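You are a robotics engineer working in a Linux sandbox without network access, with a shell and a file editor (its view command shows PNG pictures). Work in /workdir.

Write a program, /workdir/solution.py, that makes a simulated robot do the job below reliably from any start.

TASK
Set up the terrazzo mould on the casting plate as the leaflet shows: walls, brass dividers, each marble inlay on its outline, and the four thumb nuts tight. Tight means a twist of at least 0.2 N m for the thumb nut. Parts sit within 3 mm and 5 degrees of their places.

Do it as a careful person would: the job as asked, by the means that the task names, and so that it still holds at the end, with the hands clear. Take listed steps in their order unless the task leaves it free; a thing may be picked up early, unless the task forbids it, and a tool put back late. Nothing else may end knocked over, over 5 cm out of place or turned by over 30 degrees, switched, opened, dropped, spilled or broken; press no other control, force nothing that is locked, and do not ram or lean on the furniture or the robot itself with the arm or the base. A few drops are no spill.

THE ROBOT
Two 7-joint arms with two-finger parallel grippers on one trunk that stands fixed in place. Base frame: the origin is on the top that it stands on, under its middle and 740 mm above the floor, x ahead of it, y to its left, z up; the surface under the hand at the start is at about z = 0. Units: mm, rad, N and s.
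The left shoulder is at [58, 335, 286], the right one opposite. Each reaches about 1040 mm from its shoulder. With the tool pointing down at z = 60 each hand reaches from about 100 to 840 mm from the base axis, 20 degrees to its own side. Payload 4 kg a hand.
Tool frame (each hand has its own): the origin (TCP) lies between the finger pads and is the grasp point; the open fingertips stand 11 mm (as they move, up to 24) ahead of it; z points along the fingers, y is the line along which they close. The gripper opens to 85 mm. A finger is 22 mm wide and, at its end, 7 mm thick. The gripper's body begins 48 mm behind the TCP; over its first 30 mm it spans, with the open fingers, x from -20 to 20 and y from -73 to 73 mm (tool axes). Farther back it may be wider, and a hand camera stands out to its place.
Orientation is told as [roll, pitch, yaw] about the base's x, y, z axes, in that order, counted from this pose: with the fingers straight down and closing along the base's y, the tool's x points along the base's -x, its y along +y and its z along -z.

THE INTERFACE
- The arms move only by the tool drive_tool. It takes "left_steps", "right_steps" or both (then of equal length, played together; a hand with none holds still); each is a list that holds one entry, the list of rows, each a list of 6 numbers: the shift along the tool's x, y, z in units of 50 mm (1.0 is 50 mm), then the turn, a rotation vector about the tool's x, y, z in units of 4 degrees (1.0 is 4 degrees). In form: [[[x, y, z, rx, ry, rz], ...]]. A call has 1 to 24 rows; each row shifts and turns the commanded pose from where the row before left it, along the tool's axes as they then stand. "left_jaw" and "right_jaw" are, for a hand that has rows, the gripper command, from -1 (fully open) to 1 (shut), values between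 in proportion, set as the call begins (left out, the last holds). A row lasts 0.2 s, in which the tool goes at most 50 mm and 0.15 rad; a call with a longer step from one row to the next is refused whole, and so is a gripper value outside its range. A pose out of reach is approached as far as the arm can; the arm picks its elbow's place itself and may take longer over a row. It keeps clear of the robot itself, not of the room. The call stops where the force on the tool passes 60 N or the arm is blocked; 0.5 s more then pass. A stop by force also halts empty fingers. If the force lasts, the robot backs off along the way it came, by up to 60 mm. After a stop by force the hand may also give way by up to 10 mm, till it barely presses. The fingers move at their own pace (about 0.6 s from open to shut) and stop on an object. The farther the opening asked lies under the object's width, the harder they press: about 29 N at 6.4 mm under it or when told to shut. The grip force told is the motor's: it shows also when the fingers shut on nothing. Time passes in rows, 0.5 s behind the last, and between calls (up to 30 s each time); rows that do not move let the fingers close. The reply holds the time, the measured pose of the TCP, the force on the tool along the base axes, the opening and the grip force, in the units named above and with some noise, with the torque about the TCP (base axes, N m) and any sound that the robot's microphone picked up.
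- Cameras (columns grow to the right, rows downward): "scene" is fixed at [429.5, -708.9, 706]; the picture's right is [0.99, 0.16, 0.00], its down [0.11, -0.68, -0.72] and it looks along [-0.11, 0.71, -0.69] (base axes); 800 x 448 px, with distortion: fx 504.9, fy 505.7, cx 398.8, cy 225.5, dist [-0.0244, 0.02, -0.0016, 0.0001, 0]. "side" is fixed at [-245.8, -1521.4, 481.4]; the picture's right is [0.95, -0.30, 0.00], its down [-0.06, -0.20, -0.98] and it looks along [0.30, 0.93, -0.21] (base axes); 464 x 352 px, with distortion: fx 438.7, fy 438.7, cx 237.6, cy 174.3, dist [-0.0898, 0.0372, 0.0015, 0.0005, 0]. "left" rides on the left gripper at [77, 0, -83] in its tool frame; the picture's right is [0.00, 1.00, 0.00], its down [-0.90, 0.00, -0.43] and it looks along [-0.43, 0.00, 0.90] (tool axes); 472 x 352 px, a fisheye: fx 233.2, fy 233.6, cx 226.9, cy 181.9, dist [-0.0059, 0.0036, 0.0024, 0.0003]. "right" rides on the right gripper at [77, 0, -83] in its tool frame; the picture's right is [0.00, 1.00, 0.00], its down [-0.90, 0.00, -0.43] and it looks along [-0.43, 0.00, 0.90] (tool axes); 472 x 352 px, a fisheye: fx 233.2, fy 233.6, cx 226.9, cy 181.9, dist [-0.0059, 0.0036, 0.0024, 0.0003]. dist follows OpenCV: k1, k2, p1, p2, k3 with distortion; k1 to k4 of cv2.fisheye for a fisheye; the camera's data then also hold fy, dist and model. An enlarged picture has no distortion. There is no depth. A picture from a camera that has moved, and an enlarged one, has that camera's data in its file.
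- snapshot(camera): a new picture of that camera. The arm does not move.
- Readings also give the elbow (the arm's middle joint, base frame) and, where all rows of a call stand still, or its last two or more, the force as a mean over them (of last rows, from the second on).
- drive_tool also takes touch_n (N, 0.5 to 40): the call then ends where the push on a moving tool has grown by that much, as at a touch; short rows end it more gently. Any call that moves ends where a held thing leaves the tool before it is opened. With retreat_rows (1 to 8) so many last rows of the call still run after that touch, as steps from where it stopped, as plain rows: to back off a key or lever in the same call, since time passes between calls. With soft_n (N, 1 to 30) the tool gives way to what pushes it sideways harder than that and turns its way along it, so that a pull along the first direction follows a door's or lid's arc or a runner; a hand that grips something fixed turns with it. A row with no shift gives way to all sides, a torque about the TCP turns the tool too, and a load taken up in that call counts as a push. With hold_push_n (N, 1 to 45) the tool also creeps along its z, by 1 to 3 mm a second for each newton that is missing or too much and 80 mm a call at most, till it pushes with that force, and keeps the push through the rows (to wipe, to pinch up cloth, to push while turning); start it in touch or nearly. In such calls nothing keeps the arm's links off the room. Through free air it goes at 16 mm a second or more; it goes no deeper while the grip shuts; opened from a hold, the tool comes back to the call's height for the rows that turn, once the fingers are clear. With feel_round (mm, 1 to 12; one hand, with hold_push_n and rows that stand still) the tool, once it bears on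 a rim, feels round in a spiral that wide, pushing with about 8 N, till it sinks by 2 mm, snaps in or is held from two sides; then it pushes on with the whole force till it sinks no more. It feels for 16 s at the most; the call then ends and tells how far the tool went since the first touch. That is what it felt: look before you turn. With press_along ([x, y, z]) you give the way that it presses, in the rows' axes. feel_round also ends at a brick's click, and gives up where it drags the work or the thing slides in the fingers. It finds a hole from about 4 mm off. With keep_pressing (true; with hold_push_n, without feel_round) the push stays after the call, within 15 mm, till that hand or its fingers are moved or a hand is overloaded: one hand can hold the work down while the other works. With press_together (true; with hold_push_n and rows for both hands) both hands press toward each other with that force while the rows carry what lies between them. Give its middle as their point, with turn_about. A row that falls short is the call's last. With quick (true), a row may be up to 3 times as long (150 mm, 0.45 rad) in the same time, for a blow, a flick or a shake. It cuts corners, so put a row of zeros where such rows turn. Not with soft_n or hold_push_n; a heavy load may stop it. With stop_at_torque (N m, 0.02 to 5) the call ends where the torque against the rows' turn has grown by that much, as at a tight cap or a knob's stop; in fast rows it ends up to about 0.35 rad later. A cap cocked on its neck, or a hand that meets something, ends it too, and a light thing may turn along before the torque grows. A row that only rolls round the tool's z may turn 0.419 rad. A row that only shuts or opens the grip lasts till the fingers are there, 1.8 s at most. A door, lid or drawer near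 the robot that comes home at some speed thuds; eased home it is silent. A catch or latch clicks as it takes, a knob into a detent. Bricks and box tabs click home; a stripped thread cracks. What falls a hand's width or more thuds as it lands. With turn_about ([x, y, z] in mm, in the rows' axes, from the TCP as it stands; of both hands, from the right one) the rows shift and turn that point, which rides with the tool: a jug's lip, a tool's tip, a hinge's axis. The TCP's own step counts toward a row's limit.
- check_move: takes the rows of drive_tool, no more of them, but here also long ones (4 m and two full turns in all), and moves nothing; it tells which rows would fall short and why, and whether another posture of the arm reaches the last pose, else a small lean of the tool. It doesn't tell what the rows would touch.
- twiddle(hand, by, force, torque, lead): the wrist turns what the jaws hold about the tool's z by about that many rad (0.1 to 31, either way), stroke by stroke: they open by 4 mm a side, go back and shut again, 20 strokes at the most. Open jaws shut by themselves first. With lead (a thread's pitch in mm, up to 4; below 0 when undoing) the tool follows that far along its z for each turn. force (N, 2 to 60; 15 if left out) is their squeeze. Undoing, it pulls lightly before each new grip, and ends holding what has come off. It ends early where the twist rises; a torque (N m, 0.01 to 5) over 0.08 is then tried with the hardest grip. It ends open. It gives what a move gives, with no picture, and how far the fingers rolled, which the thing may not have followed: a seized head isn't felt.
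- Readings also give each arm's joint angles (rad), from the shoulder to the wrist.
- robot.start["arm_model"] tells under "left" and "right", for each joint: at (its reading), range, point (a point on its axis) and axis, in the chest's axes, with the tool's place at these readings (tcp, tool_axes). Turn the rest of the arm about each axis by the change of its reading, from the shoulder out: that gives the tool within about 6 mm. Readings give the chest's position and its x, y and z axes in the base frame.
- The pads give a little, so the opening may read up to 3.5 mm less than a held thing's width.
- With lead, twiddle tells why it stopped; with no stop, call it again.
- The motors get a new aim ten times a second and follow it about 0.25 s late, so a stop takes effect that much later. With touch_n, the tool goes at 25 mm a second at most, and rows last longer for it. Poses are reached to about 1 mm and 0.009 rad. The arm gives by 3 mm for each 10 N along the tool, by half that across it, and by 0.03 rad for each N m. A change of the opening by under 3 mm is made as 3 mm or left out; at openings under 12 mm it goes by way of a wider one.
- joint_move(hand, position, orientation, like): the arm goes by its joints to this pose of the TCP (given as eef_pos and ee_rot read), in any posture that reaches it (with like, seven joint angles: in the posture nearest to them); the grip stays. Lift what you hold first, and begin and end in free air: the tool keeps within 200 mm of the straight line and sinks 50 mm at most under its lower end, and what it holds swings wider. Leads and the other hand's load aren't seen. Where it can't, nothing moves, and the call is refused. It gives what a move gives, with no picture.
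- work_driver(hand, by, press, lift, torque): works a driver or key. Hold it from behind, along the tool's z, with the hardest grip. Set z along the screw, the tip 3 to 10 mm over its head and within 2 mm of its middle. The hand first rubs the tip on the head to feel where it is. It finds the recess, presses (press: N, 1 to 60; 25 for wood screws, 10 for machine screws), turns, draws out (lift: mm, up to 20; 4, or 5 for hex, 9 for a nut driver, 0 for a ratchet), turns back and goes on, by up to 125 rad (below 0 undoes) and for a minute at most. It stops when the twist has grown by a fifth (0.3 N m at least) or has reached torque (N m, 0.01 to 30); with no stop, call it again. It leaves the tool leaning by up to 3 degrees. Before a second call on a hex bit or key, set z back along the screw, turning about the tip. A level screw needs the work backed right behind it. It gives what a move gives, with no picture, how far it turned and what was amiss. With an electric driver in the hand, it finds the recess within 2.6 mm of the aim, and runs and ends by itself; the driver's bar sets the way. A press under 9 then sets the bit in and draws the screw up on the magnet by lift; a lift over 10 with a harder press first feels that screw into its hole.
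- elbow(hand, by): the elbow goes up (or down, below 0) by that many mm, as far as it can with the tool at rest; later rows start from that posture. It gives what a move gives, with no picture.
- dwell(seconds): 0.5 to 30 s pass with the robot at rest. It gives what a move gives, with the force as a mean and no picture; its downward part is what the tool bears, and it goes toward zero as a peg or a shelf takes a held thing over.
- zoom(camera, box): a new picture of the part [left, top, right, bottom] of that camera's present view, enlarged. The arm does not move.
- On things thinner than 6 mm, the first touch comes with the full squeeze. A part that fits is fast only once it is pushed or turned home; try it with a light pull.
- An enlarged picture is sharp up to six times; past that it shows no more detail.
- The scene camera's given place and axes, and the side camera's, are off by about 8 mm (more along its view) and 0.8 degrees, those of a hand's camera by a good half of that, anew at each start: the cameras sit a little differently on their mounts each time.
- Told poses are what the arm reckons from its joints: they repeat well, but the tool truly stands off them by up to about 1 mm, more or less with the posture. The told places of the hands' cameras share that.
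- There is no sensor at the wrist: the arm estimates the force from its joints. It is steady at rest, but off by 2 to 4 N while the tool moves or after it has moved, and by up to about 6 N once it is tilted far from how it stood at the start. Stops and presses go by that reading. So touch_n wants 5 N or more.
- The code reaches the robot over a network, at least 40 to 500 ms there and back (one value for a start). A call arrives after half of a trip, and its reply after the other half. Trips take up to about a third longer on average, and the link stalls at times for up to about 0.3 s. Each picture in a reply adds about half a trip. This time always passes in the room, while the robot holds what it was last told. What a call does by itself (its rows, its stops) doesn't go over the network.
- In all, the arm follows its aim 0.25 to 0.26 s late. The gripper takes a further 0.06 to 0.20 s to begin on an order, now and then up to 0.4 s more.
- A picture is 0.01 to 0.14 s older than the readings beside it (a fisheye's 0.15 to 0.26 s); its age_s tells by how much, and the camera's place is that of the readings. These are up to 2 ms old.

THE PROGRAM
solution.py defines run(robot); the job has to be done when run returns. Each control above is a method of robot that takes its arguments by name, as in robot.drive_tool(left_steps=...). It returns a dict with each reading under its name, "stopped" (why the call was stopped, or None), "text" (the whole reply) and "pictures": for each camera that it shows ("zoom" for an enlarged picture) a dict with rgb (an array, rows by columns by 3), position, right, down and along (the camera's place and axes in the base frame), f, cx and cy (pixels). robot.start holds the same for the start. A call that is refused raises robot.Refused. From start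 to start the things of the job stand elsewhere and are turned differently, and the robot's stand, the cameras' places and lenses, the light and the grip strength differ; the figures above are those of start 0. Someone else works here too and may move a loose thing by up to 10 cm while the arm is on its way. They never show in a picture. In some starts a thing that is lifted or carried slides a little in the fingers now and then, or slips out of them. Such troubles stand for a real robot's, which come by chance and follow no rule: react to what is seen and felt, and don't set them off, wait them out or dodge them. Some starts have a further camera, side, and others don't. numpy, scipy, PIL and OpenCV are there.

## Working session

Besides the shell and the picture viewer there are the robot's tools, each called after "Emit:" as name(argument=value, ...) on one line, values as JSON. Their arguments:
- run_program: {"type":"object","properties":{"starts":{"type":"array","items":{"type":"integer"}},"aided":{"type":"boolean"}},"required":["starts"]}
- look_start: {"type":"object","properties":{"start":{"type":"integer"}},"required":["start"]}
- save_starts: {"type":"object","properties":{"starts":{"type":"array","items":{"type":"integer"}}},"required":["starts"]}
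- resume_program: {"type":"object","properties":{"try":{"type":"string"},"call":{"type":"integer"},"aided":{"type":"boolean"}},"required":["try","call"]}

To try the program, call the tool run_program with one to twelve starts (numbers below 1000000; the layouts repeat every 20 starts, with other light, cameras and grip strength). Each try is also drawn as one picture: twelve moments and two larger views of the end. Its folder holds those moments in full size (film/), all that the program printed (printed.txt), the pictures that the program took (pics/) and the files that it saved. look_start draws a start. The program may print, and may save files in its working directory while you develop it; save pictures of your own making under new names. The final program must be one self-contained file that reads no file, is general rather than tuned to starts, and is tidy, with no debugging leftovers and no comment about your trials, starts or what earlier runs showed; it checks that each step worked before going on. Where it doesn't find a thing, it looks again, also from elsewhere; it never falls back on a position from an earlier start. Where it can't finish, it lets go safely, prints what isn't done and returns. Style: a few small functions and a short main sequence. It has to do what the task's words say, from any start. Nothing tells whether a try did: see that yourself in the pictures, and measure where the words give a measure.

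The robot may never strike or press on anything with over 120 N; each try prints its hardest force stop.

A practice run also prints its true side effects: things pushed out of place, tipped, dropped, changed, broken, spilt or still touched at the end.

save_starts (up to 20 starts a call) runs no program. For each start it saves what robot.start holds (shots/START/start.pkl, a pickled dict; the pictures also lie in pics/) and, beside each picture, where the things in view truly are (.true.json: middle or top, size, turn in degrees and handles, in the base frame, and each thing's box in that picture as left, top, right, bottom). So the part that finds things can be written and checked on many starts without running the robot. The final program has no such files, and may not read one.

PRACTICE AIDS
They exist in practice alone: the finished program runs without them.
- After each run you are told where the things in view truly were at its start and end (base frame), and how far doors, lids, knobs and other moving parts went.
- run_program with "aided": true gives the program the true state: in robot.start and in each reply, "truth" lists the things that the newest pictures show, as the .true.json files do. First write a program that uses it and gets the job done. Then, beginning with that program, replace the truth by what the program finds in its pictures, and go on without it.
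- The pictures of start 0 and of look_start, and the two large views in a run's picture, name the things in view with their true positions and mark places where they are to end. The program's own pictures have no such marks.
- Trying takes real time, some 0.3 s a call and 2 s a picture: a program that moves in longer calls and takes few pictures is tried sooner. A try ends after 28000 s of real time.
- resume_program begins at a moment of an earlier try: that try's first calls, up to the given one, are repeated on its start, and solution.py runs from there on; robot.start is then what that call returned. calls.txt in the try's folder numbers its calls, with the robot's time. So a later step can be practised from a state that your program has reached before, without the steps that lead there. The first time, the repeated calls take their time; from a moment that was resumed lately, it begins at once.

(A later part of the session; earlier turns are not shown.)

```bash
cd /workdir; cat src/8_*; cat dev_tail.py; cat resume_tail.py
```

```text
# ---------------------------------------------------------------- taking a part

TOUCH = 7.0                      # N; the least push that the arm tells from its own noise
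PLAIN = 0.6                      # the least score of a small part that hasn't turned in the fingers
FAINT = 0.32                     # the least score of a part that is partly hidden by the fingers or the mould


def surroundings(kind, pose, margin):
    return apply(pose, grid(*np.outer(kind.half + (margin, margin, 0), (-1, 1))) + (0, 0, kind.half[2]))


def tried_enough(plan, setbacks):
    """Whether this very grasp has failed, or three others with the wrist in the same place."""
    steps = [between(old.grasp @ frame(z=-WRIST), plan.grasp @ frame(z=-WRIST)) for old in setbacks if old.arm is plan.arm]
    return sum(3 if norm(step[3:]) < 0.1 and norm(step[:3]) < 3 else norm(step[:3]) < 30 for step in steps) >= 3


def choose(bench, things, target):
    """The best plan to take one of the things that an arm has a clear way to, and that way."""
    plans = [plans_for(bench.arms, thing, target, bench.solids(but=thing)) for thing in things]
    for plan in heapq.merge(*plans, key=lambda plan: plan.cost):
        if not tried_enough(plan, bench.setbacks):
            bench.make_way(plan.arm)
            route = plan.arm.route(plan.hover, bench.solids())
            if route and plan.arm.reaches(route + [plan.grasp]):
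                return plan, route
            bench.setbacks.append(plan)
    bench.setbacks.clear()
    bench.doubt(things[0])
    raise Trouble(f"the fingers can't get at the {things[0].kind.name}", drag_clear(bench, things[0], target))


def drag_clear(bench, thing, target):
    """Presses the shut fingertips on the thing and draws it to where it has more room; gives it as it should then lie."""
    with contextlib.suppress(Trouble):
        arm, press, shift = best_drag(bench.arms, thing, target, bench.solids())
        bench.make_way(arm)
        arm.open_to(0)
        arm.travel(raised(press, 30), bench.solids() + thing.solids)
        arm.settle(raised(press, 8))
        if arm.line(raised(press, -10), step=1.5, touch_n=TOUCH):
            thing = Thing(thing.kind, frame(*shift) @ thing.pose)
            arm.line(frame(*shift) @ arm.pose, step=2 + norm(shift) / 50, hold_push_n=TOUCH + 1)
        arm.line(raised(arm.pose, 40), step=6)
    return thing


@contextlib.contextmanager
def trying(bench, plan):
    """Notes the plan as a setback if it fails."""
    try:
        yield
    except Trouble:
        bench.setbacks.append(plan)
        raise


def approach(bench, things, target):
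    """Brings a hand over one of the things, has a close look at it and gives the plan to take it."""
    things, looked = [thing for thing in things if thing.kind.righted or bench.on_plate(thing)] or things, None
    for _ in range(3):
        plan, route = choose(bench, things, target)
        arm, thing = plan.arm, plan.thing
        if looked is arm and norm(between(arm.pose, plan.hover) / [20, 20, 20, 0.3, 0.3, 0.6]) < 1:
            break
        with trying(bench, plan):
            arm.open_to(max(plan.opening, 50))
            arm.follow(route)
            arm.move(plan.hover)
        bench.review([arm.view_of(surroundings(thing.kind, thing.pose, 22))])
        if thing not in bench.loose:
            raise Trouble(f"the {thing.kind.name} isn't where it was", thing)
        things, looked = [thing], arm
    return plan


def last_look(bench, plan, slack, least):
    """Corrects the plan by what the hand sees from close by."""
    kind = plan.thing.kind
    seen = fit([plan.arm.view_of(surroundings(kind, plan.pose, 8))], kind.gripped, plan.pose, slack, bench.solids(but=plan.thing))
    if seen.score < least:
        bench.doubt(plan.thing)
        raise Trouble(f"the {kind.name} isn't where it was", plan.thing)
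    plan.pose = plan.thing.pose = seen.pose


def reach_for(plan):
    """Lowers the open fingers round the thing; round a thin one, till they touch what it lies on."""
    arm, kind = plan.arm, plan.thing.kind
    arm.line(plan.grasp, step=3, touch_n=1.6 * TOUCH)
    if norm(between(arm.pose, plan.grasp)[:3]) > 3:
        raise Trouble(f"the fingers don't get round the {kind.name}")
    if kind.height < 6:
        arm.line(raised(plan.grasp, -5), step=0.5, touch_n=0.75 * TOUCH)
    else:
        arm.settle(plan.grasp)


def close_on(bench, plan):
    arm, kind = plan.arm, plan.thing.kind
    arm.open_to(0)
    try:
        if not max(1, width_of(kind) - 5) < arm.gap < width_of(kind) + 2:
            bench.doubt(plan.thing)
            raise Trouble(f"the fingers missed the {kind.name}", plan.thing)
        centred = arm.pose @ inverse(plan.grip)
        plan.pose = centred @ motion(between(centred, plan.pose) * [1, 0, 1, 0, 1, 0])
        last_look(bench, plan, [1.5, 1.5, 0, 0, 0, 0.015], FAINT)
    except Trouble:
        arm.open_to(plan.opening)
        raise
    bench.loose.remove(plan.thing)
    arm.load = Thing(kind, inverse(arm.pose) @ plan.pose)


def pick(bench, plan):
    arm, kind = plan.arm, plan.thing.kind
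    tips = apply(plan.grip, [0, 0, tip_reach(plan.opening)])[2]
    back = frame(*plan.way * (38 - tips) / plan.way[2])
    with trying(bench, plan):
        arm.open_to(plan.opening)
        arm.move(back @ plan.grasp)
        last_look(bench, plan, [2.5, 2.5, 0, 0, 0, 0.01 + 0.7 / kind.half[0]], SURE if kind.small else FAINT)
        arm.settle(back @ plan.grasp)
        reach_for(plan)
        close_on(bench, plan)
        arm.move(back @ arm.pose, step=8)


# ---------------------------------------------------------------- setting a part down

def let_go(arm, gap):
    arm.load = None
    arm.open_to(max(gap, arm.gap))
    start = arm.pose
    arm.drive([raised(start, height) for height in (3, 6, 10, 15, 20, 30, 45, 55, 55)])


def hand_over(bench, giver):
    """Passes a long part that lay flat to the other hand, which takes it by its faces."""
    taker, load = giver.mate, righted(giver.load)
    options = [(giver.route(give, bench.solids(), 150), take) for give, take in meetings(giver, load)[:6]]
    route, take = next((option for option in options if option[0] and giver.reaches(option[0])), (None, None))
    giver.follow(route)
    giver.settle(route[-1])
    taker.open_to(width_of(load.kind) + 24)
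    taker.travel(take @ frame(z=-70), bench.solids(), 150)
    giver.open_to(0)
    taker.move(take, step=8)
    taker.settle(take)
    taker.open_to(0)
    taker.load, giver.load = Thing(load.kind, inverse(taker.pose) @ giver.pose @ load.pose), None
    giver.open_to(giver.gap + 20)
    giver.move(giver.pose @ frame(z=-70), step=15)
    bench.park(giver)


def stand_up(bench, arm):
    """Readies a fallen load to be set down upright, if its grip allows; gives the arm that then holds it."""
    kind = arm.load.kind
    if kind.righted and not kind.small:
        hand_over(bench, arm)
        return arm.mate
    if kind.righted and rights(kind, inverse(arm.load.pose) @ frame(z=-0.8)):
        arm.load = righted(arm.load)
    return arm


def set_down(bench, arm, target):
    """Stands the load on a free spot, from which it can be taken to the target."""
    kind, spot = arm.load.kind, free_spot(arm, target, bench.solids())
    end = arm.holding(spot)
    arm.travel(raised(end, 40), bench.solids())
    arm.move(raised(end, 20))
    arm.line(raised(end, -8), step=2, touch_n=TOUCH)
    bench.loose.append(Thing(kind, spot))
    let_go(arm, release_gap(kind) + 10)


# ---------------------------------------------------------------- setting a part in the mould

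def held_as_seen(arm, views, solids):
    """The load as the views have it. It may have slid down or swung between the pads."""
    kind, pose = arm.load.kind, arm.held.pose
    pivot = frame(*(inverse(arm.load.pose) @ frame(z=tip_reach(arm.gap) - 6))[:3, 3] * [1, 0, 1])
    model, swing, thing = kind.gripped.moved(inverse(pivot)), 0.13 * (abs(pivot[0, 3]) > 10), None
    ways = [(0, [0], [0.05, 1, 0.5, 0, 0, 0.012]), (0.1, [0, -5, -10, 5], [0.05, 1, 3, 0, swing, 0.012])]
    for margin, rises, slack in ways if kind.small else ways + [(0.2, [0, -5], [3, 1.5, 3, 0, 0.13, 0.015])]:
        seen = best(fit(views, model, raised(pose @ pivot, rise), slack, solids) for rise in rises)
        if thing is None or seen.score > thing.score + margin:
            thing = Thing(kind, seen.pose @ inverse(pivot), seen.score)
    return thing


def sight(bench, arm, target):
    """Notes how the load lies in the hand; gives the pose of its target as the same picture has it."""
    kind = arm.load.kind
    views = [arm.view_of(np.vstack([apply(arm.held.pose, kind.top * [1.25, 1, 1]), apply(target, grid([-45, 45], [-45, 45], [0]))]))]
    thing = held_as_seen(arm, views, bench.solids())
    if thing.score < (PLAIN if kind.small and len(bench.setbacks) < 2 else FAINT):
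        raise Trouble(f"the {kind.name} isn't seen upright in the hand")
    arm.load.pose = inverse(arm.pose) @ thing.pose
    return bench.sight_place(views, target, thing.solids)


def entry_height(kind):
    """How far over its place a thing first meets the mould."""
    return {SIDE_WALL: STUD, NUT: STUD - SIDE_WALL.height}.get(kind, SIDE_WALL.height)


def height_over(arm, target):
    """How far the higher end of the load is over its place."""
    return apply(inverse(target) @ arm.held.pose, np.outer((-1, 1), [arm.load.kind.half[0], 0, 0]))[:, 2].max()


def set_in(bench, arm, target):
    """Aims the load by sight and lowers it till it rests in its place, or a nut on its thread."""
    kind, entry = arm.load.kind, entry_height(arm.load.kind)
    home = entry - 3 if kind is NUT else 2
    arm.travel(arm.holding(raised(target, entry + 21)), bench.solids())
    for nudge in ((0, 0), (-1, 0), (0, 0), (-0.5, -1), (-0.5, 1), (1, 0)):
        arm.move(arm.holding(raised(target, entry + 21)), step=10)
        seen = sight(bench, arm, target)
        arm.move(arm.holding(raised(seen, entry + 4)))
        seen = sight(bench, arm, target) @ frame(*nudge)
        arm.settle(arm.holding(raised(seen, entry + 4)))
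        blocked = arm.line(arm.holding(raised(seen, entry - 9)), step=1.5, touch_n=TOUCH)
        if not blocked and kind is not NUT:
            arm.settle(arm.holding(raised(seen, entry - 9)))
            arm.line(arm.holding(raised(seen, -5)), step=2, touch_n=TOUCH)
        if height_over(arm, seen) > home:
            sight(bench, arm, target)
        if height_over(arm, seen) <= home:
            return
        arm.move(arm.holding(raised(seen, height_over(arm, seen))), step=2)    # levelled first, or it may bind
        arm.move(arm.holding(raised(seen, entry + 8)), step=4)
    raise Trouble(f"the {kind.name} doesn't go in")


def tighten(arm):
    """Runs the nut down its stud till it takes twice the twist that counts as tight."""
    nut, arm.load = arm.held, None
    for _ in range(6):
        stopped = arm.call("twiddle", hand=arm.name, by=31, force=15, torque=0.4, lead=1.25)["stopped"]
        if "torque" in (stopped or ""):
            return
    raise Trouble("the thumb nut doesn't get tight", nut)


def inspect(bench, arm, kind, target):
    """Enters the part as placed if the hand that set it sees it in its place."""
    views = [arm.view_of(surroundings(kind, target, 35))]
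    place = bench.sight_place(views, target, Thing(kind, target).solids)
    if seen_off(views, Thing(kind, place), bench.solids(), FAINT) > (2.0 if kind in INLAYS else 2.8):
        raise Trouble(f"the {kind.name} isn't seen in its place", Thing(kind, target))
    bench.placed.append(Thing(kind, target))
    bench.setbacks.clear()


# ---------------------------------------------------------------- the job

def bring(bench, kind, target):
    """Takes a part of the kind to the target, or to a spot from which that is easier; or first finds one."""
    things = [thing for thing in bench.loose if thing.kind.part is kind]
    if not things:
        return look_for(bench, kind)
    plan = approach(bench, things, target)
    pick(bench, plan)
    arm, end = stand_up(bench, plan.arm), plan.target
    if arm is not plan.arm:
        _, end = best_target(arm, kind, inverse(arm.load.pose), target, bench.solids())
    if end is None or arm.load.kind is not kind:
        return set_down(bench, arm, target)
    with trying(bench, plan):
        set_in(bench, arm, end)
    if kind is NUT:
        tighten(arm)
    let_go(arm, release_gap(kind))
    inspect(bench, arm, kind, end)


def free_hands(bench):
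    """Raises the hands off the bench and sets down what they hold."""
    for arm in bench.arms:
        if arm.pose[2, 3] < 110:
            arm.line(raised(arm.pose, 115 - arm.pose[2, 3]), step=6)
        if arm.load:
            bench.park(arm.mate)
            set_down(bench, arm, bench.plate @ bench.vacant(PLACES)[0][1])


def recover(bench, trouble):
    """Frees the hands, then looks for the part that is lost, or at the place where the hand met trouble."""
    busy = max(bench.arms, key=lambda arm: norm(between(arm.pose, arm.rest)[:3]))
    point, bench.lost = busy.pose[:3, 3], trouble.lost or bench.lost
    free_hands(bench)
    if trouble.lost:
        look_for(bench, trouble.lost.kind.part)
    else:
        look_closer(bench, point, 290 if len(bench.setbacks) % 3 == 2 else 170)


def build(bench, places):
    """Fills the places in their order, whatever goes wrong on the way, till a look from three sides finds all filled."""
    trouble = None
    for _ in range(20 + 3 * len(bench.vacant(places))):
        try:
            if trouble:
                recover(bench, trouble)
            trouble = None
            for kind, place in bench.vacant(places)[:1]:
                bring(bench, kind, bench.plate @ place)
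            if not bench.vacant(places):
                look_closer(bench, bench.plate[:3, 3], 170)
            if not bench.vacant(places):
                return
        except Trouble as caught:
            trouble = caught
        if bench.vain_searches > 2:
            break
    raise trouble or Trouble("the parts don't get into their places")


def withdraw(bench):
    with contextlib.suppress(Trouble):
        free_hands(bench)
    for arm in bench.arms:
        with contextlib.suppress(Trouble):
            bench.park(arm)


def run(robot):
    bench = Bench(robot)
    try:
        look_round(bench)
        for places in itertools.accumulate(STEPS):
            build(bench, places)
    except Trouble as trouble:
        left = ", ".join(kind.name for kind, _ in bench.vacant(PLACES))
        print(f"Not done, as {trouble}. Still to be set: {left}.")
    withdraw(bench)


# ======== dev only
import sys as _sys, time as _time, pickle as _pickle, traceback as _tb
np.set_printoptions(precision=2, suppress=True, linewidth=200)
_S = {'n': 0, 'pic': 0, 'bench': None, 'views': []}
def _pp(T): return np.r_[T[:3, 3], np.degrees(Rotation.from_matrix(T[:3, :3]).as_euler('xyz'))].round(1).tolist()
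def _tw(a, b): t = between(a, b); return np.r_[t[:3], np.degrees(t[3:])].round(1).tolist()
def _log(*a): print(*a, file=_S['log'], flush=True)
class _Robot:
    def __init__(s, r): s.r = r; s.start = r.start; s.Refused = r.Refused
    def __getattr__(s, name):
        def f(**k):
            r = getattr(s.r, name)(**k); _S['n'] += 1
            hand = k.get('hand') or k.get('camera') or [x.split('_')[0] for x in k if x.endswith('_steps')][0]
            o = {a: (round(b, 2) if isinstance(b, float) else b) for a, b in k.items() if not a.endswith('_steps') and a not in ('hand', 'camera')}
            if name == 'check_move':
                if 'fall short' in r['text']: _log('     #%d check' % _S['n'], r['text'][:300])
            elif name == 'zoom': _S['pic'] += 1; _S['truth'] = r.get('truth'); _S['recent'] = (_S.get('recent', []) + [r.get('truth') or []])[-6:]
            else:
                rows = k.get(hand + '_steps', [[]])[0]
                _log('     #%d %s %s%d' % (_S['n'], hand[0], '' if name == 'drive_tool' else name, len(rows)), o or '', 't%.0f' % r['time'], r[hand + '_eef_pos'], 'F', r[hand + '_contact_force'], 'g', r[hand + '_finger_gap'], 'J', ' '.join('%.1f' % a for a in r[hand + '_joint angles']), ('LOWELBOW %s' % r[hand + '_elbow']) if r[hand + '_elbow'][2] < 260 else '', ('T', r[hand + '_torque'], r['text'].split('time')[0][:300]) if name == 'twiddle' else '',
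                     ('STOP ' + str(r['stopped']).replace('the force on the tool changed by as much as was asked', 'touch').split('; the commanded pose')[0][8:]) if r['stopped'] else '', {a: b for a, b in r.items() if not a.startswith(('left_', 'right_', 'chest')) and 'joints allow' not in a and 'stopped in' not in a and 'so far' not in a and a not in ('text', 'stopped', 'time', 'pictures', 'truth')} or '')
            return r
        return f
def _wrap(name, before=None, after=None, owner=None):
    f = getattr(owner, name) if owner else globals()[name]
    def g(*a, **k):
        if before: before(*a, **k)
        r = f(*a, **k)
        if after: after(r, *a, **k)
        return r
    setattr(owner, name, g) if owner else globals().__setitem__(name, g)
def _show(p):
    g = p.grip; tip = apply(g, [0, 0, tip_reach(width_of(p.thing.kind))])
    return '%s c%.1f off%.0f d%.0f p%.0f r%.0f o%.0f %s' % (p.arm.name, p.cost, tip[0], p.thing.kind.height - tip[2], np.degrees(np.arcsin(g[2, 0])), np.degrees(np.arcsin(g[2, 1])), p.opening, 'RELAY' if p.target is None else '')
def _saw(v, arm, box):
    v.number = _S['n']
    with open('views.pkl', 'ab') as f:
        _pickle.dump(dict(n=_S['n'], jpg=cv2.imencode('.png', v.raw)[1], f=v.focal, c=v.centre, truth=_S.get('truth'), hand=arm.name, tcp=arm.pose, gap=arm.gap), f)
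_vi = View.__init__
def _vinit(s, picture, *a): _vi(s, picture, *a); s.raw = picture['rgb']
View.__init__ = _vinit
def _true(t, wide=False):
    tr = sum(_S.get('recent', []), []) if wide else _S.get('truth') or []
    tr = tr.get('things', []) if isinstance(tr, dict) else tr
    c = apply(t.pose, [0, 0, t.kind.half[2]]); near = [x for x in tr if 'centre' in x and x['name'].split()[0] in t.kind.name]
    if not near: return ''
    x = min(near, key=lambda x: norm(c - x['centre'])); d = (x['centre'] - c) @ t.pose[:3, :3]
    return 'TRUE %s yaw %.0f tilt %s' % (d.round(1).tolist(), wrap(x.get('yaw', 0) - np.degrees(heading(t.pose)), 360 / (t.kind.symmetry or 360)), x.get('tilt'))
def _name(k): return k.name + ('/%d' % [norm((l.rest - k.rest).ravel()) < 1e-6 for l in lies_of(k.part)].index(True) if k.righted else '')
_K = {_name(k): k for k in PARTS + [PLATE, RACK, JAR, LEAFLET, BACK] + [l for p in PARTS for l in lies_of(p)]}
def _fitted(t, views, kind, guess, slack, solids=()):
    if _S['bench'].furniture and len(views) <= 3 and not _S.get('quiet'):
        _log('    fit', [v.number for v in views], _name(kind), '%.2f' % t.score, _pp(t.pose), 'd', _tw(guess, t.pose), _true(t))
        with open('fits.pkl', 'ab') as f: _pickle.dump(dict(views=[v.number for v in views], kind=_name(kind), guess=guess, slack=slack, pose=t.pose, score=t.score, solids=[(s.pose, s.half, s.corner) for s in solids]), f)
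def _state(b): return dict(n=_S['n'], plate=b.plate, cams={a.name: (a.camera.mount, a.camera.balance) for a in b.arms}, **{k: [(_name(t.kind), t.pose) for t in getattr(b, k)] for k in ('furniture', 'loose', 'placed')})
def _dump(b):
    with open('states.pkl', 'ab') as f: _pickle.dump(_state(b), f)
def _restore(b, st):
    K = _K; b.plate = st['plate']; _S['n'] = st['n']
    for a in b.arms: a.camera.mount, a.camera.balance = st['cams'][a.name]
    for k in ('furniture', 'loose', 'placed'): setattr(b, k, [Thing(K[n], p) for n, p in st[k]])
_wrap('__init__', after=lambda r, b, robot: _S.update(bench=b), owner=Bench)
_wrap('view', after=_saw, owner=Arm)
_wrap('fit', after=_fitted)
def _quiet(f):
    def g(*a, **k):
        q = _S.get('quiet'); _S['quiet'] = True; _S['seen'] = [v.number for v in a[1 if isinstance(a[0], Bench) else 0]]
        try: return f(*a, **k)
        finally: _S['quiet'] = q
    return g
Bench.find_level = _quiet(Bench.find_level); find_leaning = _quiet(find_leaning)
def _brief(t): return (_name(t.kind), round(float(t.score), 2), np.round(_pp(t.pose)).astype(int).tolist(), _true(t, True))
def _stock1(r, b, found):
    new = [t for t in b.loose + b.placed if t not in _S['before']]
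    _log('  found', found[0].kind.name if found else '', _S['seen'], [_brief(t) for t in new], 'next', [_brief(t)[:3] for t in sorted(found, key=lambda t: -t.score) if t not in new][:2] if b.lost else '')
_wrap('enter', lambda b, found: _S.update(before=b.loose + b.placed), _stock1, owner=Bench)
_wrap('best_drag', after=lambda r, a, t, *s: _log('  DRAG', _brief(t), r[2]))
_wrap('unwind', lambda a: _log('  UNWIND'), owner=Arm)
_wrap('find_furniture', lambda *a: _S.update(quiet=True), lambda r, *a: (_S.update(quiet=False), _log('  furniture', [(t.kind.name, round(float(t.score), 2), _pp(t.pose)[:2]) for t in r])))
def _held1(t, arm, views, solids):
    _S.update(quiet=False); _log('    held', views[0].number, t.kind.name, '%.2f' % t.score, _pp(t.pose), 'd', _tw(arm.held.pose, t.pose), _true(t))
    with open('fits.pkl', 'ab') as f: _pickle.dump(dict(views=[views[0].number], kind=t.kind.name, guess=arm.held.pose, slack=[0.05, 1, 1], pose=t.pose, score=t.score, solids=[(s.pose, s.half, s.corner) for s in solids]), f)
_wrap('held_as_seen', lambda *a: _S.update(quiet=True), _held1)
def _looking(b, kind):
    near = b.lost
    _log(' LOOK_FOR', kind.name, near and _pp(near.pose)[:3]); _dump(b); _S['looks'] = _S.get('looks', 0) + 1
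    if _S.get('failed'): raise KeyboardInterrupt
def _lookfail(f):
    def g(*a):
        try: return f(*a)
        except Trouble: _S['failed'] = True; raise
    return g
look_for = _lookfail(look_for)
_wrap('look_for', _looking)
_wrap('look_closer', lambda b, p, h: (_dump(b), _log('  look_closer', np.round(p), h)))
def _check1(r, b, views):
    _S['quiet'] = False; gone = [t for t in _S['was'] if t not in b.placed]
    _log('  checked', [v.number for v in views], ' '.join(_S['offs']))
    if gone: _log('  !! STRUCK', [_brief(t) for t in gone])
_wrap('check', lambda b, v: _S.update(quiet=True, was=list(b.placed), offs=[]), _check1, owner=Bench)
_wrap('seen_off', after=lambda r, v, t, *a: _S.get('offs', []).append('%s %.2f %.1f;' % (t.kind.name[:2], _S['score'], r)))
_wrap('fit', after=lambda t, *a: _S.update(score=t.score))
_wrap('doubt', lambda b, t: _log('  DOUBT', _brief(t)), owner=Bench)
_ti = Trouble.__init__
def _tinit(s, what, lost=None): _ti(s, what, lost); _log('  !!', what[:150], 'call', _S['n'])
Trouble.__init__ = _tinit
_wrap('choose', after=lambda r, *a: _log('  plan', _name(r[0].thing.kind), _show(r[0]), _pp(r[0].pose)))
_wrap('bring', lambda b, kind, place, *a: (_dump(b), _log('PUT', kind.name, _pp(inverse(b.plate) @ place)[:2], 'call', _S['n'], 'real %.0f' % (_time.time() - _S['t0']))))
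for _n in ('pick', 'set_in', 'set_down', 'approach', 'tighten', 'inspect', 'free_hands', 'hand_over', 'withdraw'): _wrap(_n, lambda *a, _n=_n, **k: _log('  ' + _n))
_wrap('settle', after=lambda r, arm, goal: _log('    settled', _tw(arm.pose, goal)), owner=Arm)
_run = run
def run(robot):
    _S['log'] = open('log.txt', 'w'); _S['t0'] = _time.time()
    try: globals().get('_main', _run)(_Robot(robot))
    except (Trouble, KeyboardInterrupt) as t: _log('GAVE UP', t)
    except Exception: _log(_tb.format_exc()); print(_tb.format_exc()[-120:])
    _dump(_S['bench']); _log('END real %.0f cpu %.0f calls %d pics %d' % (_time.time() - _S['t0'], _time.process_time(), _S['n'], _S['pic']))
def _resume(robot, tag, n):
    import glob
    d = '/workdir/runs/' + tag.replace('_', '_start'); st0 = _pickle.load(open('/workdir/shots/%s/start.pkl' % tag.split('_')[1], 'rb'))
    robot.start = {**st0, **robot.start, 'pictures': st0['pictures'], 'arm_model': st0['arm_model']}
    b = Bench(robot); sts = []
    with open(d + '/states.pkl', 'rb') as f:
        with contextlib.suppress(EOFError):
            while True: sts.append(_pickle.load(f))
    _restore(b, [s for s in sts if s['n'] <= n][-1]); _S['n'] = n
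    return b
```

```bash
cd /workdir; cat off.py; cat ov.py; cat ev.sh ctx.sh; N=60 W=170 ./ev.sh 020 43
```

```text
import glob,pickle,time,json,sys
exec(''.join(open(f).read() for f in sorted(glob.glob('/workdir/src/[1-9]_*.py'))))
from u import grid as mosaic
np.set_printoptions(precision=3,suppress=True,linewidth=170)
def draw(view,things,solids=(),scale=1):
    im=np.clip(view.rgb,0,255).astype(np.uint8)[...,::-1].copy()
    if scale!=1: im=cv2.resize(im,None,fx=scale,fy=scale,interpolation=cv2.INTER_CUBIC)
    for t in things:
        tr=traces_of([view],t.kind,t.pose,solids)
        if not tr: continue
        tr=tr[0]
        w,c=tr.peaks(); s=(c*(abs(w)<1.2)).max(1)
        for p,k in zip((tr.pixels+.5)*scale-.5,s): cv2.circle(im,tuple(np.round(p).astype(int)),0 if scale<1.5 else 1,(0,255,0) if k>.5 else (255,0,255),-1)
    return im
def views_of(pics,cams): return [View(p,cams[p['hand']],p['tcp'],85) for p in pics]
MOUNT=frame(77,0,-83); MOUNT[:3,:3]=np.array([[0,1,0],[-np.cos(.4446),0,-np.sin(.4446)],[-np.sin(.4446),0,np.cos(.4446)]]).T
def pp(T): return np.r_[T[:3,3],np.degrees(Rotation.from_matrix(T[:3,:3]).as_euler('xyz'))]
def load(i):
    f=sorted(glob.glob('/workdir/runs/009_*/D.pkl'))[i]; d=pickle.load(open(f,'rb')); c,P=pickle.load(open('/workdir/cal.pkl','rb'))[i]
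    cams={h:Camera(MOUNT@c[h][0],c[h][1]) for h in c}
    return d,cams,views_of(d['survey'],cams),P
def rect(v,pose,xs,ys,s,step=10):
    us=np.arange(*xs,1/s); vs=np.arange(ys[1],ys[0],-1/s)
    X=apply(pose,np.stack(np.broadcast_arrays(us[None],vs[:,None],0),-1))
    im=np.clip(v.sample(v.pixels(X)),0,255).astype(np.uint8)[...,::-1].copy()
    for x in range(int(np.ceil(xs[0]/step))*step,int(xs[1]),step):
        c=int(round((x-xs[0])*s))
        if x%(2*step)==0: cv2.putText(im,str(x),(c-8,12),0,.35,(255,0,0))
        for y in range(int(np.ceil(ys[0]/step))*step,int(ys[1]),step):
            r=int(round((ys[1]-y)*s)); cv2.circle(im,(c,r),1,(255,0,0),-1)
            if y%(2*step)==0: cv2.putText(im,str(y),(1,r+4),0,.35,(255,0,0))
    return im
class FakeRobot:
    def __init__(s,i=0): s.start=pickle.load(open(f'/workdir/shots/{i}/start.pkl','rb'))
def fake_arms(i=0):
    r=FakeRobot(i); R=dict(r.start); return Bench(r).arms
def show(p):
    g=p.grip; pitch=np.degrees(np.arcsin(g[2,0])); roll=np.degrees(np.arcsin(g[2,1])); tip=apply(g,[0,0,tip_reach(width_of(p.thing.kind))])
    return '%s c%.1f off%.0f d%.0f p%.0f r%.0f o%.0f %s'%(p.arm.name[0],p.cost,tip[0],p.thing.kind.height-tip[2],pitch,roll,p.opening-width_of(p.thing.kind),'RELAY' if p.target is None else '')
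def stream(fn):
    out=[]
    with open(fn,'rb') as f:
        while True:
            try: out.append(pickle.load(f))
            except EOFError: return out
KINDS={k.name:k for k in PARTS+[PLATE,RACK,JAR,LEAFLET,BACK]}
KINDS.update({'%s/%d'%(p.name,i):l for p in PARTS for i,l in enumerate(lies_of(p))})
NAME={v:k for k,v in KINDS.items()}
class Run:
    def __init__(s,tag):
        s.dir=glob.glob('/workdir/runs/'+tag.replace('_','_start'))[0]; s.raw={v['n']:v for v in stream(s.dir+'/views.pkl')}; s.states=stream(s.dir+'/states.pkl')
        try: s.fits=stream(s.dir+'/fits.pkl')
        except FileNotFoundError: s.fits=[]
        s.cams={h:Camera(*c) for h,c in s.states[-1]['cams'].items()}
        for h,(m,_) in pickle.load(open('/workdir/recal.pkl','rb')).get(tag,{}).items(): s.cams[h].mount=m
    def view(s,n):
        r=s.raw[n]
        v=View(dict(rgb=cv2.imdecode(r['jpg'],1),f=r['f'],cx=r['c'][0],cy=r['c'][1]),s.cams[r['hand']],r['tcp'],r['gap']); v.truth=r.get('truth')
        v.tcp,v.n,v.gap,v.arm=r['tcp'],n,r['gap'],r['hand']; return v
    def bench(s,n):
        st=[x for x in s.states if x['n']<=n][-1]; b=Bench(FakeRobot()); b.plate=st['plate']
        for a in b.arms: a.camera=s.cams[a.name]
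        for k in ('furniture','loose','placed'): setattr(b,k,[Thing(KINDS[n],p) for n,p in st[k]])
        return b
    def overlay(s,n,scale=1):
        v=s.view(n); F=[f for f in s.fits if n in f['views']]; im=None
        base=np.clip(v.rgb,0,255).astype(np.uint8)[...,::-1]; im=cv2.resize(base,None,fx=scale,fy=scale,interpolation=cv2.INTER_CUBIC)
        for f in F:
            if any(g['kind']==f['kind'] and g['score']>f['score'] and norm(g['pose'][:3,3]-f['pose'][:3,3])<10 for g in F): continue
            k=KINDS.get(f['kind']) or s.bench(n).mould()
            if k in PARTS and f['slack'][2]>0: k=k.gripped
            for tr in traces_of([v],k,f['pose'],[Solid(*x) for x in f['solids']]):
                w,c=tr.peaks(); q=(c*(abs(w)<1.2)).max(1)
                for p,g in zip((tr.pixels+.5)*scale-.5,q): cv2.circle(im,tuple(np.round(p).astype(int)),0 if scale<1.5 else 1,(0,255,0) if g>.5 else (255,0,255),-1)
        cv2.putText(im,str(n),(4,16),0,.6,(0,0,255),2); return im
from off import *
import os
if os.path.exists('v/a.png'): os.remove('v/a.png')
r=Run(sys.argv[1]); ns=[min(r.raw,key=lambda k:abs(k-int(n))) for n in sys.argv[2:]]; c=min(len(ns),2 if len(ns)<=4 else 3 if len(ns)<=6 else 4)
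cv2.imwrite('v/a.png',mosaic([r.overlay(n,{1:1.8,2:1.5,3:1.1,4:.85}[c]) for n in ns],c))
#!/bin/bash
# events per try
for d in runs/$1_start${2:-*}; do echo "== ${d#runs/}"; awk '/LOOK_FOR/{on=1} on||!/found/' $d/log.txt | grep -E '^PUT FAILED|DROP|TOPPLE|!!|GAVE|Error|^END|hand_over|VACANT|  found|LOWELBOW|DRAG|DOUBT|set_down' | grep -v -E "!! dropped" | sed -E "s/^ *//; s/, / /g; s/-0\.0/0/g; s/\.[0-9]([] ])/\1/g; s/(found) [a-z ]*\[[0-9 ]* ([0-9]+)\]/\1 \2/; s/ (inlay|divider)//g; s/'//g; s/ next.*//" | cut -c1-${W:-120} | uniq | head -${N:-40} | tr '\n' ';' | sed 's/;DROP/\nDROP/g'; echo; done
#!/bin/bash
# ctx.sh TAG pattern before after [nth]
f=runs/${1/_/_start}/log.txt; n=$(grep -n -E "$2" $f | sed -n "${5:-1}p" | cut -d: -f1); sed -n "$((n-$3)),$((n+$4))p" $f | sed -E "s/\{'stopped.*//; s/the held thing left the tool/LEFT/; s/-0\.0/0/g; s/\.0([], ])/\1/g; s/, / /g; s/ J( -?[0-9.]+){7}//; s/^ +/ /" | cut -c1-${W:-170}
== 020_start43
!! the side wall slipped out call 140;found 154 [(side wall/1 0.79 [305 -40 15 0 0 -79] )];hand_over;!! the side wall isnt seen upright in the hand call 188;set_down;!! the thumb nut slipped out call 775;found 788 [(thumb nut 0.79 [177 -92 0 0 0 0] )];END real 4699 cpu 177 calls 937 pics 232;
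```

```bash
cd /workdir; grep -n "" runs/020_start43/log.txt | sed -n '/PUT side wall/,/slipped out/p' | head -90 | sed -E "s/\{'stopped.*//; s/-0\.0/0/g; s/\.0([], ])/\1/g; s/, / /g; s/ J( -?[0-9.]+){7}//; s/: +/ /" | cut -c1-150; python ov.py 020_43 145 146 149 150 153 154
```

```text
50:PUT side wall [0 -70] call 63 real 485
51 approach
52 #64 l 24  t154 [398.7 549.8 277.8] F [-0.4 0.7 -0.2] g 85.2    
53 #65 l 16  t158 [107.7 627.9 322.5] F [-0.2 2.2 0.7] g 85.2    
54 plan side wall right c2 off0 d18 p0 r0 o32  [343.9 142.3 0 0 0 179.9]
55 #67 r 1 {'right_jaw': -0.18} t159 [108 -628.8 321.9] F [1.7 0 0.5] g 50.4    
56 #68 r 24  t165 [518 -251.7 226.3] F [1.7 -0.1 -0.8] g 50    
57 #69 r 15  t168 [346.1 141.6 174.3] F [1.9 0.4 -1.4] g 50    
58 #70 r 2  t169 [343.8 142.2 175.4] F [1.2 0.2 -1.4] g 50    
59 fit [71] side wall 0.82 [344.2 142.4 0 0 0 179.6] d [-0.4 -0.1 0 0 0 -0.4] 
60 fit [71] side wall 0.52 [344.4 142.6 0 0 0 -0.5] d [0.5 0.3 0 0 0 -0.4] 
61 fit [71] side wall 0.79 [387 193.7 0 0 0 -176.6] d [-0.5 0.2 0 0 0 -0.3] 
62 fit [71] side wall 0.56 [387.5 193.8 0 0 0 3.4] d [1 -0.1 0 0 0 -0.3] 
63 fit [71] end wall 0.82 [335.5 244.8 0 0 0 179.6] d [-0.1 0.1 0 0 0 -0.3] 
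64 fit [71] end wall 0.73 [336 244.7 0 0 0 -0.3] d [0.6 -0.1 0 0 0 -0.2] 
65 fit [71] blue round inlay 0.89 [155.9 136.6 0 0 0 0] d [0.4 1.3 0 0 0 0] 
66 fit [71] thumb nut 0.88 [358.4 285.8 0 0 0 0] d [1.1 0.1 0 0 0 0] 
67 fit [71] thumb nut 0.82 [446.2 292 0 0 0 0] d [1 -0.3 0 0 0 0] 
68 plan side wall right c1.4 off0 d18 p0 r0 o32  [344.2 142.4 0 0 0 179.6]
69 pick
70 #73 r 1 {'right_jaw': 0.25} t171 [343.9 142.4 175.5] F [1.1 0.1 -1.5] g 32    
71 #74 r 5  t173 [344.5 142 60.7] F [0.6 0.3 1] g 32    
72 fit [75] side wall 0.49 [346.7 142.6 0 0 0 179.2] d [-2.5 -0.2 0 0 0 -0.4] 
73 #76 r 2  t174 [346.3 142.1 61.4] F [0.8 1 0.9] g 32    
74 settled [0.4 -0.5 0.3 0.3 0.1 0.1]
75 #77 r 11 {'touch_n': 11.2} t177 [346.2 142.7 33.1] F [1.2 1.4 -0.2] g 32    
76 #78 r 2  t178 [347.2 142.7 33.4] F [1.1 1.3 -0.4] g 32    
77 settled [-0.5 0.1 -0.3 -0.2 0.1 0.1]
78 #79 r 1 {'right_jaw': 1.0} t179 [347 142.9 33.4] F [0.7 -0.1 -0.6] g 24    
79 fit [80] side wall 0.36 [347.3 143.2 0 -0.1 0 179.1] d [-0.5 -0.3 0 0 0 -0.2] 
80 #81 r 5  t181 [346.7 143.2 60.5] F [0.7 -1.4 -2.4] g 24    
81 set_in
82 #82 r 20  t186 [315.4 -100.7 110.7] F [2 0.1 -2.4] g 24    
83 #83 r 2  t187 [315.5 -100 111] F [1.3 -0.6 -2.1] g 24    
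84 held 84 side wall 0.48 [315.4 -99.6 75.4 0.2 0.2 -89.7] d [0 0.1 -2.2 0 0 0.1] 
85 fit [84] mould 0.93 [385.2 -100.5 15 0 0 -90.3] d [0.4 0.3 0 0 0 -0.3] 
86 #85 r 2  t188 [314.4 -101.1 95.9] F [1.6 -0.8 -3] g 24    
87 held 86 side wall 0.49 [314 -100.8 60.1 -0.3 0 -90.2] d [0 -0.1 -0.1 0 0 -0.1] 
88 fit [86] mould 0.96 [385.5 -100.6 15 0 0 -90.3] d [0.5 0.6 0 0 0 -0.2] 
89 #87 r 2  t190 [315.7 -100.2 96.1] F [1.2 0 -3.1] g 24    
90 settled [-0.4 0 0 -0.3 0 0]
91 #88 r 10 {'touch_n': 7.0} t193 [316.3 -99.6 84.6] F [1.3 0.2 0.7] g 24    
92 #89 r 2  t194 [315.5 -100.7 82.8] F [1.9 1.4 0.6] g 24    
93 settled [0.1 0.2 -0.3 0.1 0 0]
94 #90 r 20 {'touch_n': 7.0} t197 [314.8 -101.4 64.7] F [0.7 -0.4 -0.4] g 24   STOP in row 12 (right hand): touch 
95 held 91 side wall 0.35 [313.9 -101.2 35.5 0.1 -0.1 -92.4] d [0 -0.7 6.6 0 0 -2.1] 
96 fit [91] mould 0.96 [384.7 -100.6 15 0 0 -90.2] d [0.4 -0.2 0 0 0 -0.2] 
97 #92 r 2  t198 [316.9 -100.3 65.2] F [0.9 -1.4 -0.3] g 24    
98 #93 r 9  t201 [316.6 -100.3 93.1] F [1.2 -0.1 -3] g 24    
99 #94 r 3  t202 [315.6 -99.9 106.8] F [1.4 0.4 -2] g 24    
100 held 95 side wall 0.37 [314.5 -99.6 77.6 -0.3 0.1 -89.9] d [0 0 0 0 0 0] 
101 fit [95] mould 0.95 [385.3 -100.6 15 0 0 -90.3] d [0.4 0.4 0 0 0 -0.3] 
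102 #96 r 2  t204 [315.8 -100.5 89.4] F [0.5 -0.7 -2.7] g 24    
103 held 97 side wall 0.40 [314.9 -100.2 60.1 0.4 0.1 -90.5] d [0 -0.1 -0.1 0 0 -0.1] 
104 fit [97] mould 0.95 [385.3 -100.4 15 0 0 -90.3] d [0.3 0.4 0 0 0 -0.2] 
105 #98 r 2  t205 [317.3 -99.8 89.4] F [0.5 0 -2] g 24    
106 #99 r 2  t206 [316.2 -98.7 89.8] F [0.1 -0.2 -2] g 24    
107 #100 r 2  t207 [316.1 -98.8 89.3] F [-0.4 -0.3 -2.3] g 24    
108 settled [-0.5 0.3 -0.3 -0.1 0.1 -0.2]
109 #101 r 10 {'touch_n': 7.0} t210 [316 -100.8 76.4] F [1.7 0.3 -1.9] g 24    
110 #102 r 2  t211 [316.1 -99.5 77.1] F [1.4 0.1 -2.2] g 24    
111 settled [0.2 0.3 0.5 -0.1 0 -0.2]
112 #103 r 20 {'touch_n': 7.0} t213 [316 -99.6 65.3] F [-0.1 -0.6 -2.3] g 24   STOP in row 9 (right hand): touch 
113 held 104 side wall 0.45 [315.2 -99.2 35.9 0.4 0.3 -90.5] d [0 0.1 -0.2 0 0 0.1] 
114 fit [104] mould 0.96 [384.8 -100.5 15 0 0 -90.3] d [0.4 -0.1 0 0 0 -0.2] 
115 #105 r 2  t215 [316.2 -98.9 65.4] F [-0.2 -1.4 -1.7] g 24    
116 #106 r 9  t217 [316.5 -98.7 93.7] F [0.5 0.3 -2.7] g 24    
117 #107 r 3  t218 [316.4 -100.8 107] F [1.1 -0.2 -2.8] g 24    
118 held 108 side wall 0.45 [315.3 -100.5 78 0.1 0 -89.8] d [0 -0.1 0.4 0 0 0] 
119 fit [108] mould 0.95 [385.1 -100.8 15 0 0 -90.3] d [0.7 0.2 0 0 0 -0.2] 
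120 #109 r 2  t220 [315.4 -100.6 89.3] F [2.3 0.2 -2.1] g 24    
121 held 110 side wall 0.44 [314.1 -100.3 60.2 -0.1 0 -90.3] d [0 0 -0.1 0 0 -0.1] 
122 fit [110] mould 0.95 [385 -100.5 15 0 0 -90.2] d [0.3 0 0 0 0 -0.1] 
123 #111 r 2  t222 [316.9 -100.7 88.8] F [1.7 0.5 -1.5] g 24    
124 #112 r 2  t223 [315.9 -100.7 89.2] F [1.5 -0.1 -1.6] g 24    
125 settled [0.2 0.3 -0.2 -0.1 0 -0.1]
126 #113 r 10 {'touch_n': 7.0} t225 [315.9 -100.4 76.4] F [0.5 -0.9 -2.3] g 24    
127 settled [-0.1 0.2 0 -0.1 0 -0.1]
128 #114 r 20 {'touch_n': 7.0} t228 [316.1 -101.1 65.1] F [1.3 1.4 -2.9] g 24   STOP in row 9 (right hand): touch 
129 held 115 side wall 0.40 [314.9 -100.8 35.9 -0.2 0 -90.2] d [0 0.1 -0.1 0 0 0.1] 
130 fit [115] mould 0.96 [385.1 -100.4 15 0 0 -90.2] d [0.3 0.2 0 0 0 -0.2] 
131 #116 r 2  t229 [315.8 -99.9 65.1] F [0 0.2 -3.1] g 24    
132 #117 r 9  t232 [316 -100.6 92.7] F [1.6 -0.1 -1.9] g 24    
133 #118 r 3  t233 [315.8 -100.7 106.6] F [0.4 -0.7 -3.7] g 24    
134 held 119 side wall 0.43 [314.7 -100.4 77.7 0 -0.1 -90] d [0 0 0.3 0 0 0.1] 
135 fit [119] mould 0.95 [385 -100.6 15 0 0 -90.2] d [0.4 0.1 0 0 0 -0.2] 
136 #120 r 2  t234 [316 -100.6 89.7] F [0.8 0.2 -2.3] g 24    
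137 held 121 side wall 0.36 [314.9 -100.3 60.7 0 -0.1 -90.1] d [0 0 -0.1 0 0 -0.1] 
138 fit [121] mould 0.96 [385.3 -100.5 15 0 0 -90.3] d [0.4 0.4 0 0 0 -0.2] 
139 #122 r 2  t236 [316.4 -99.7 89.2] F [0.9 0.3 -1.7] g 24    
```

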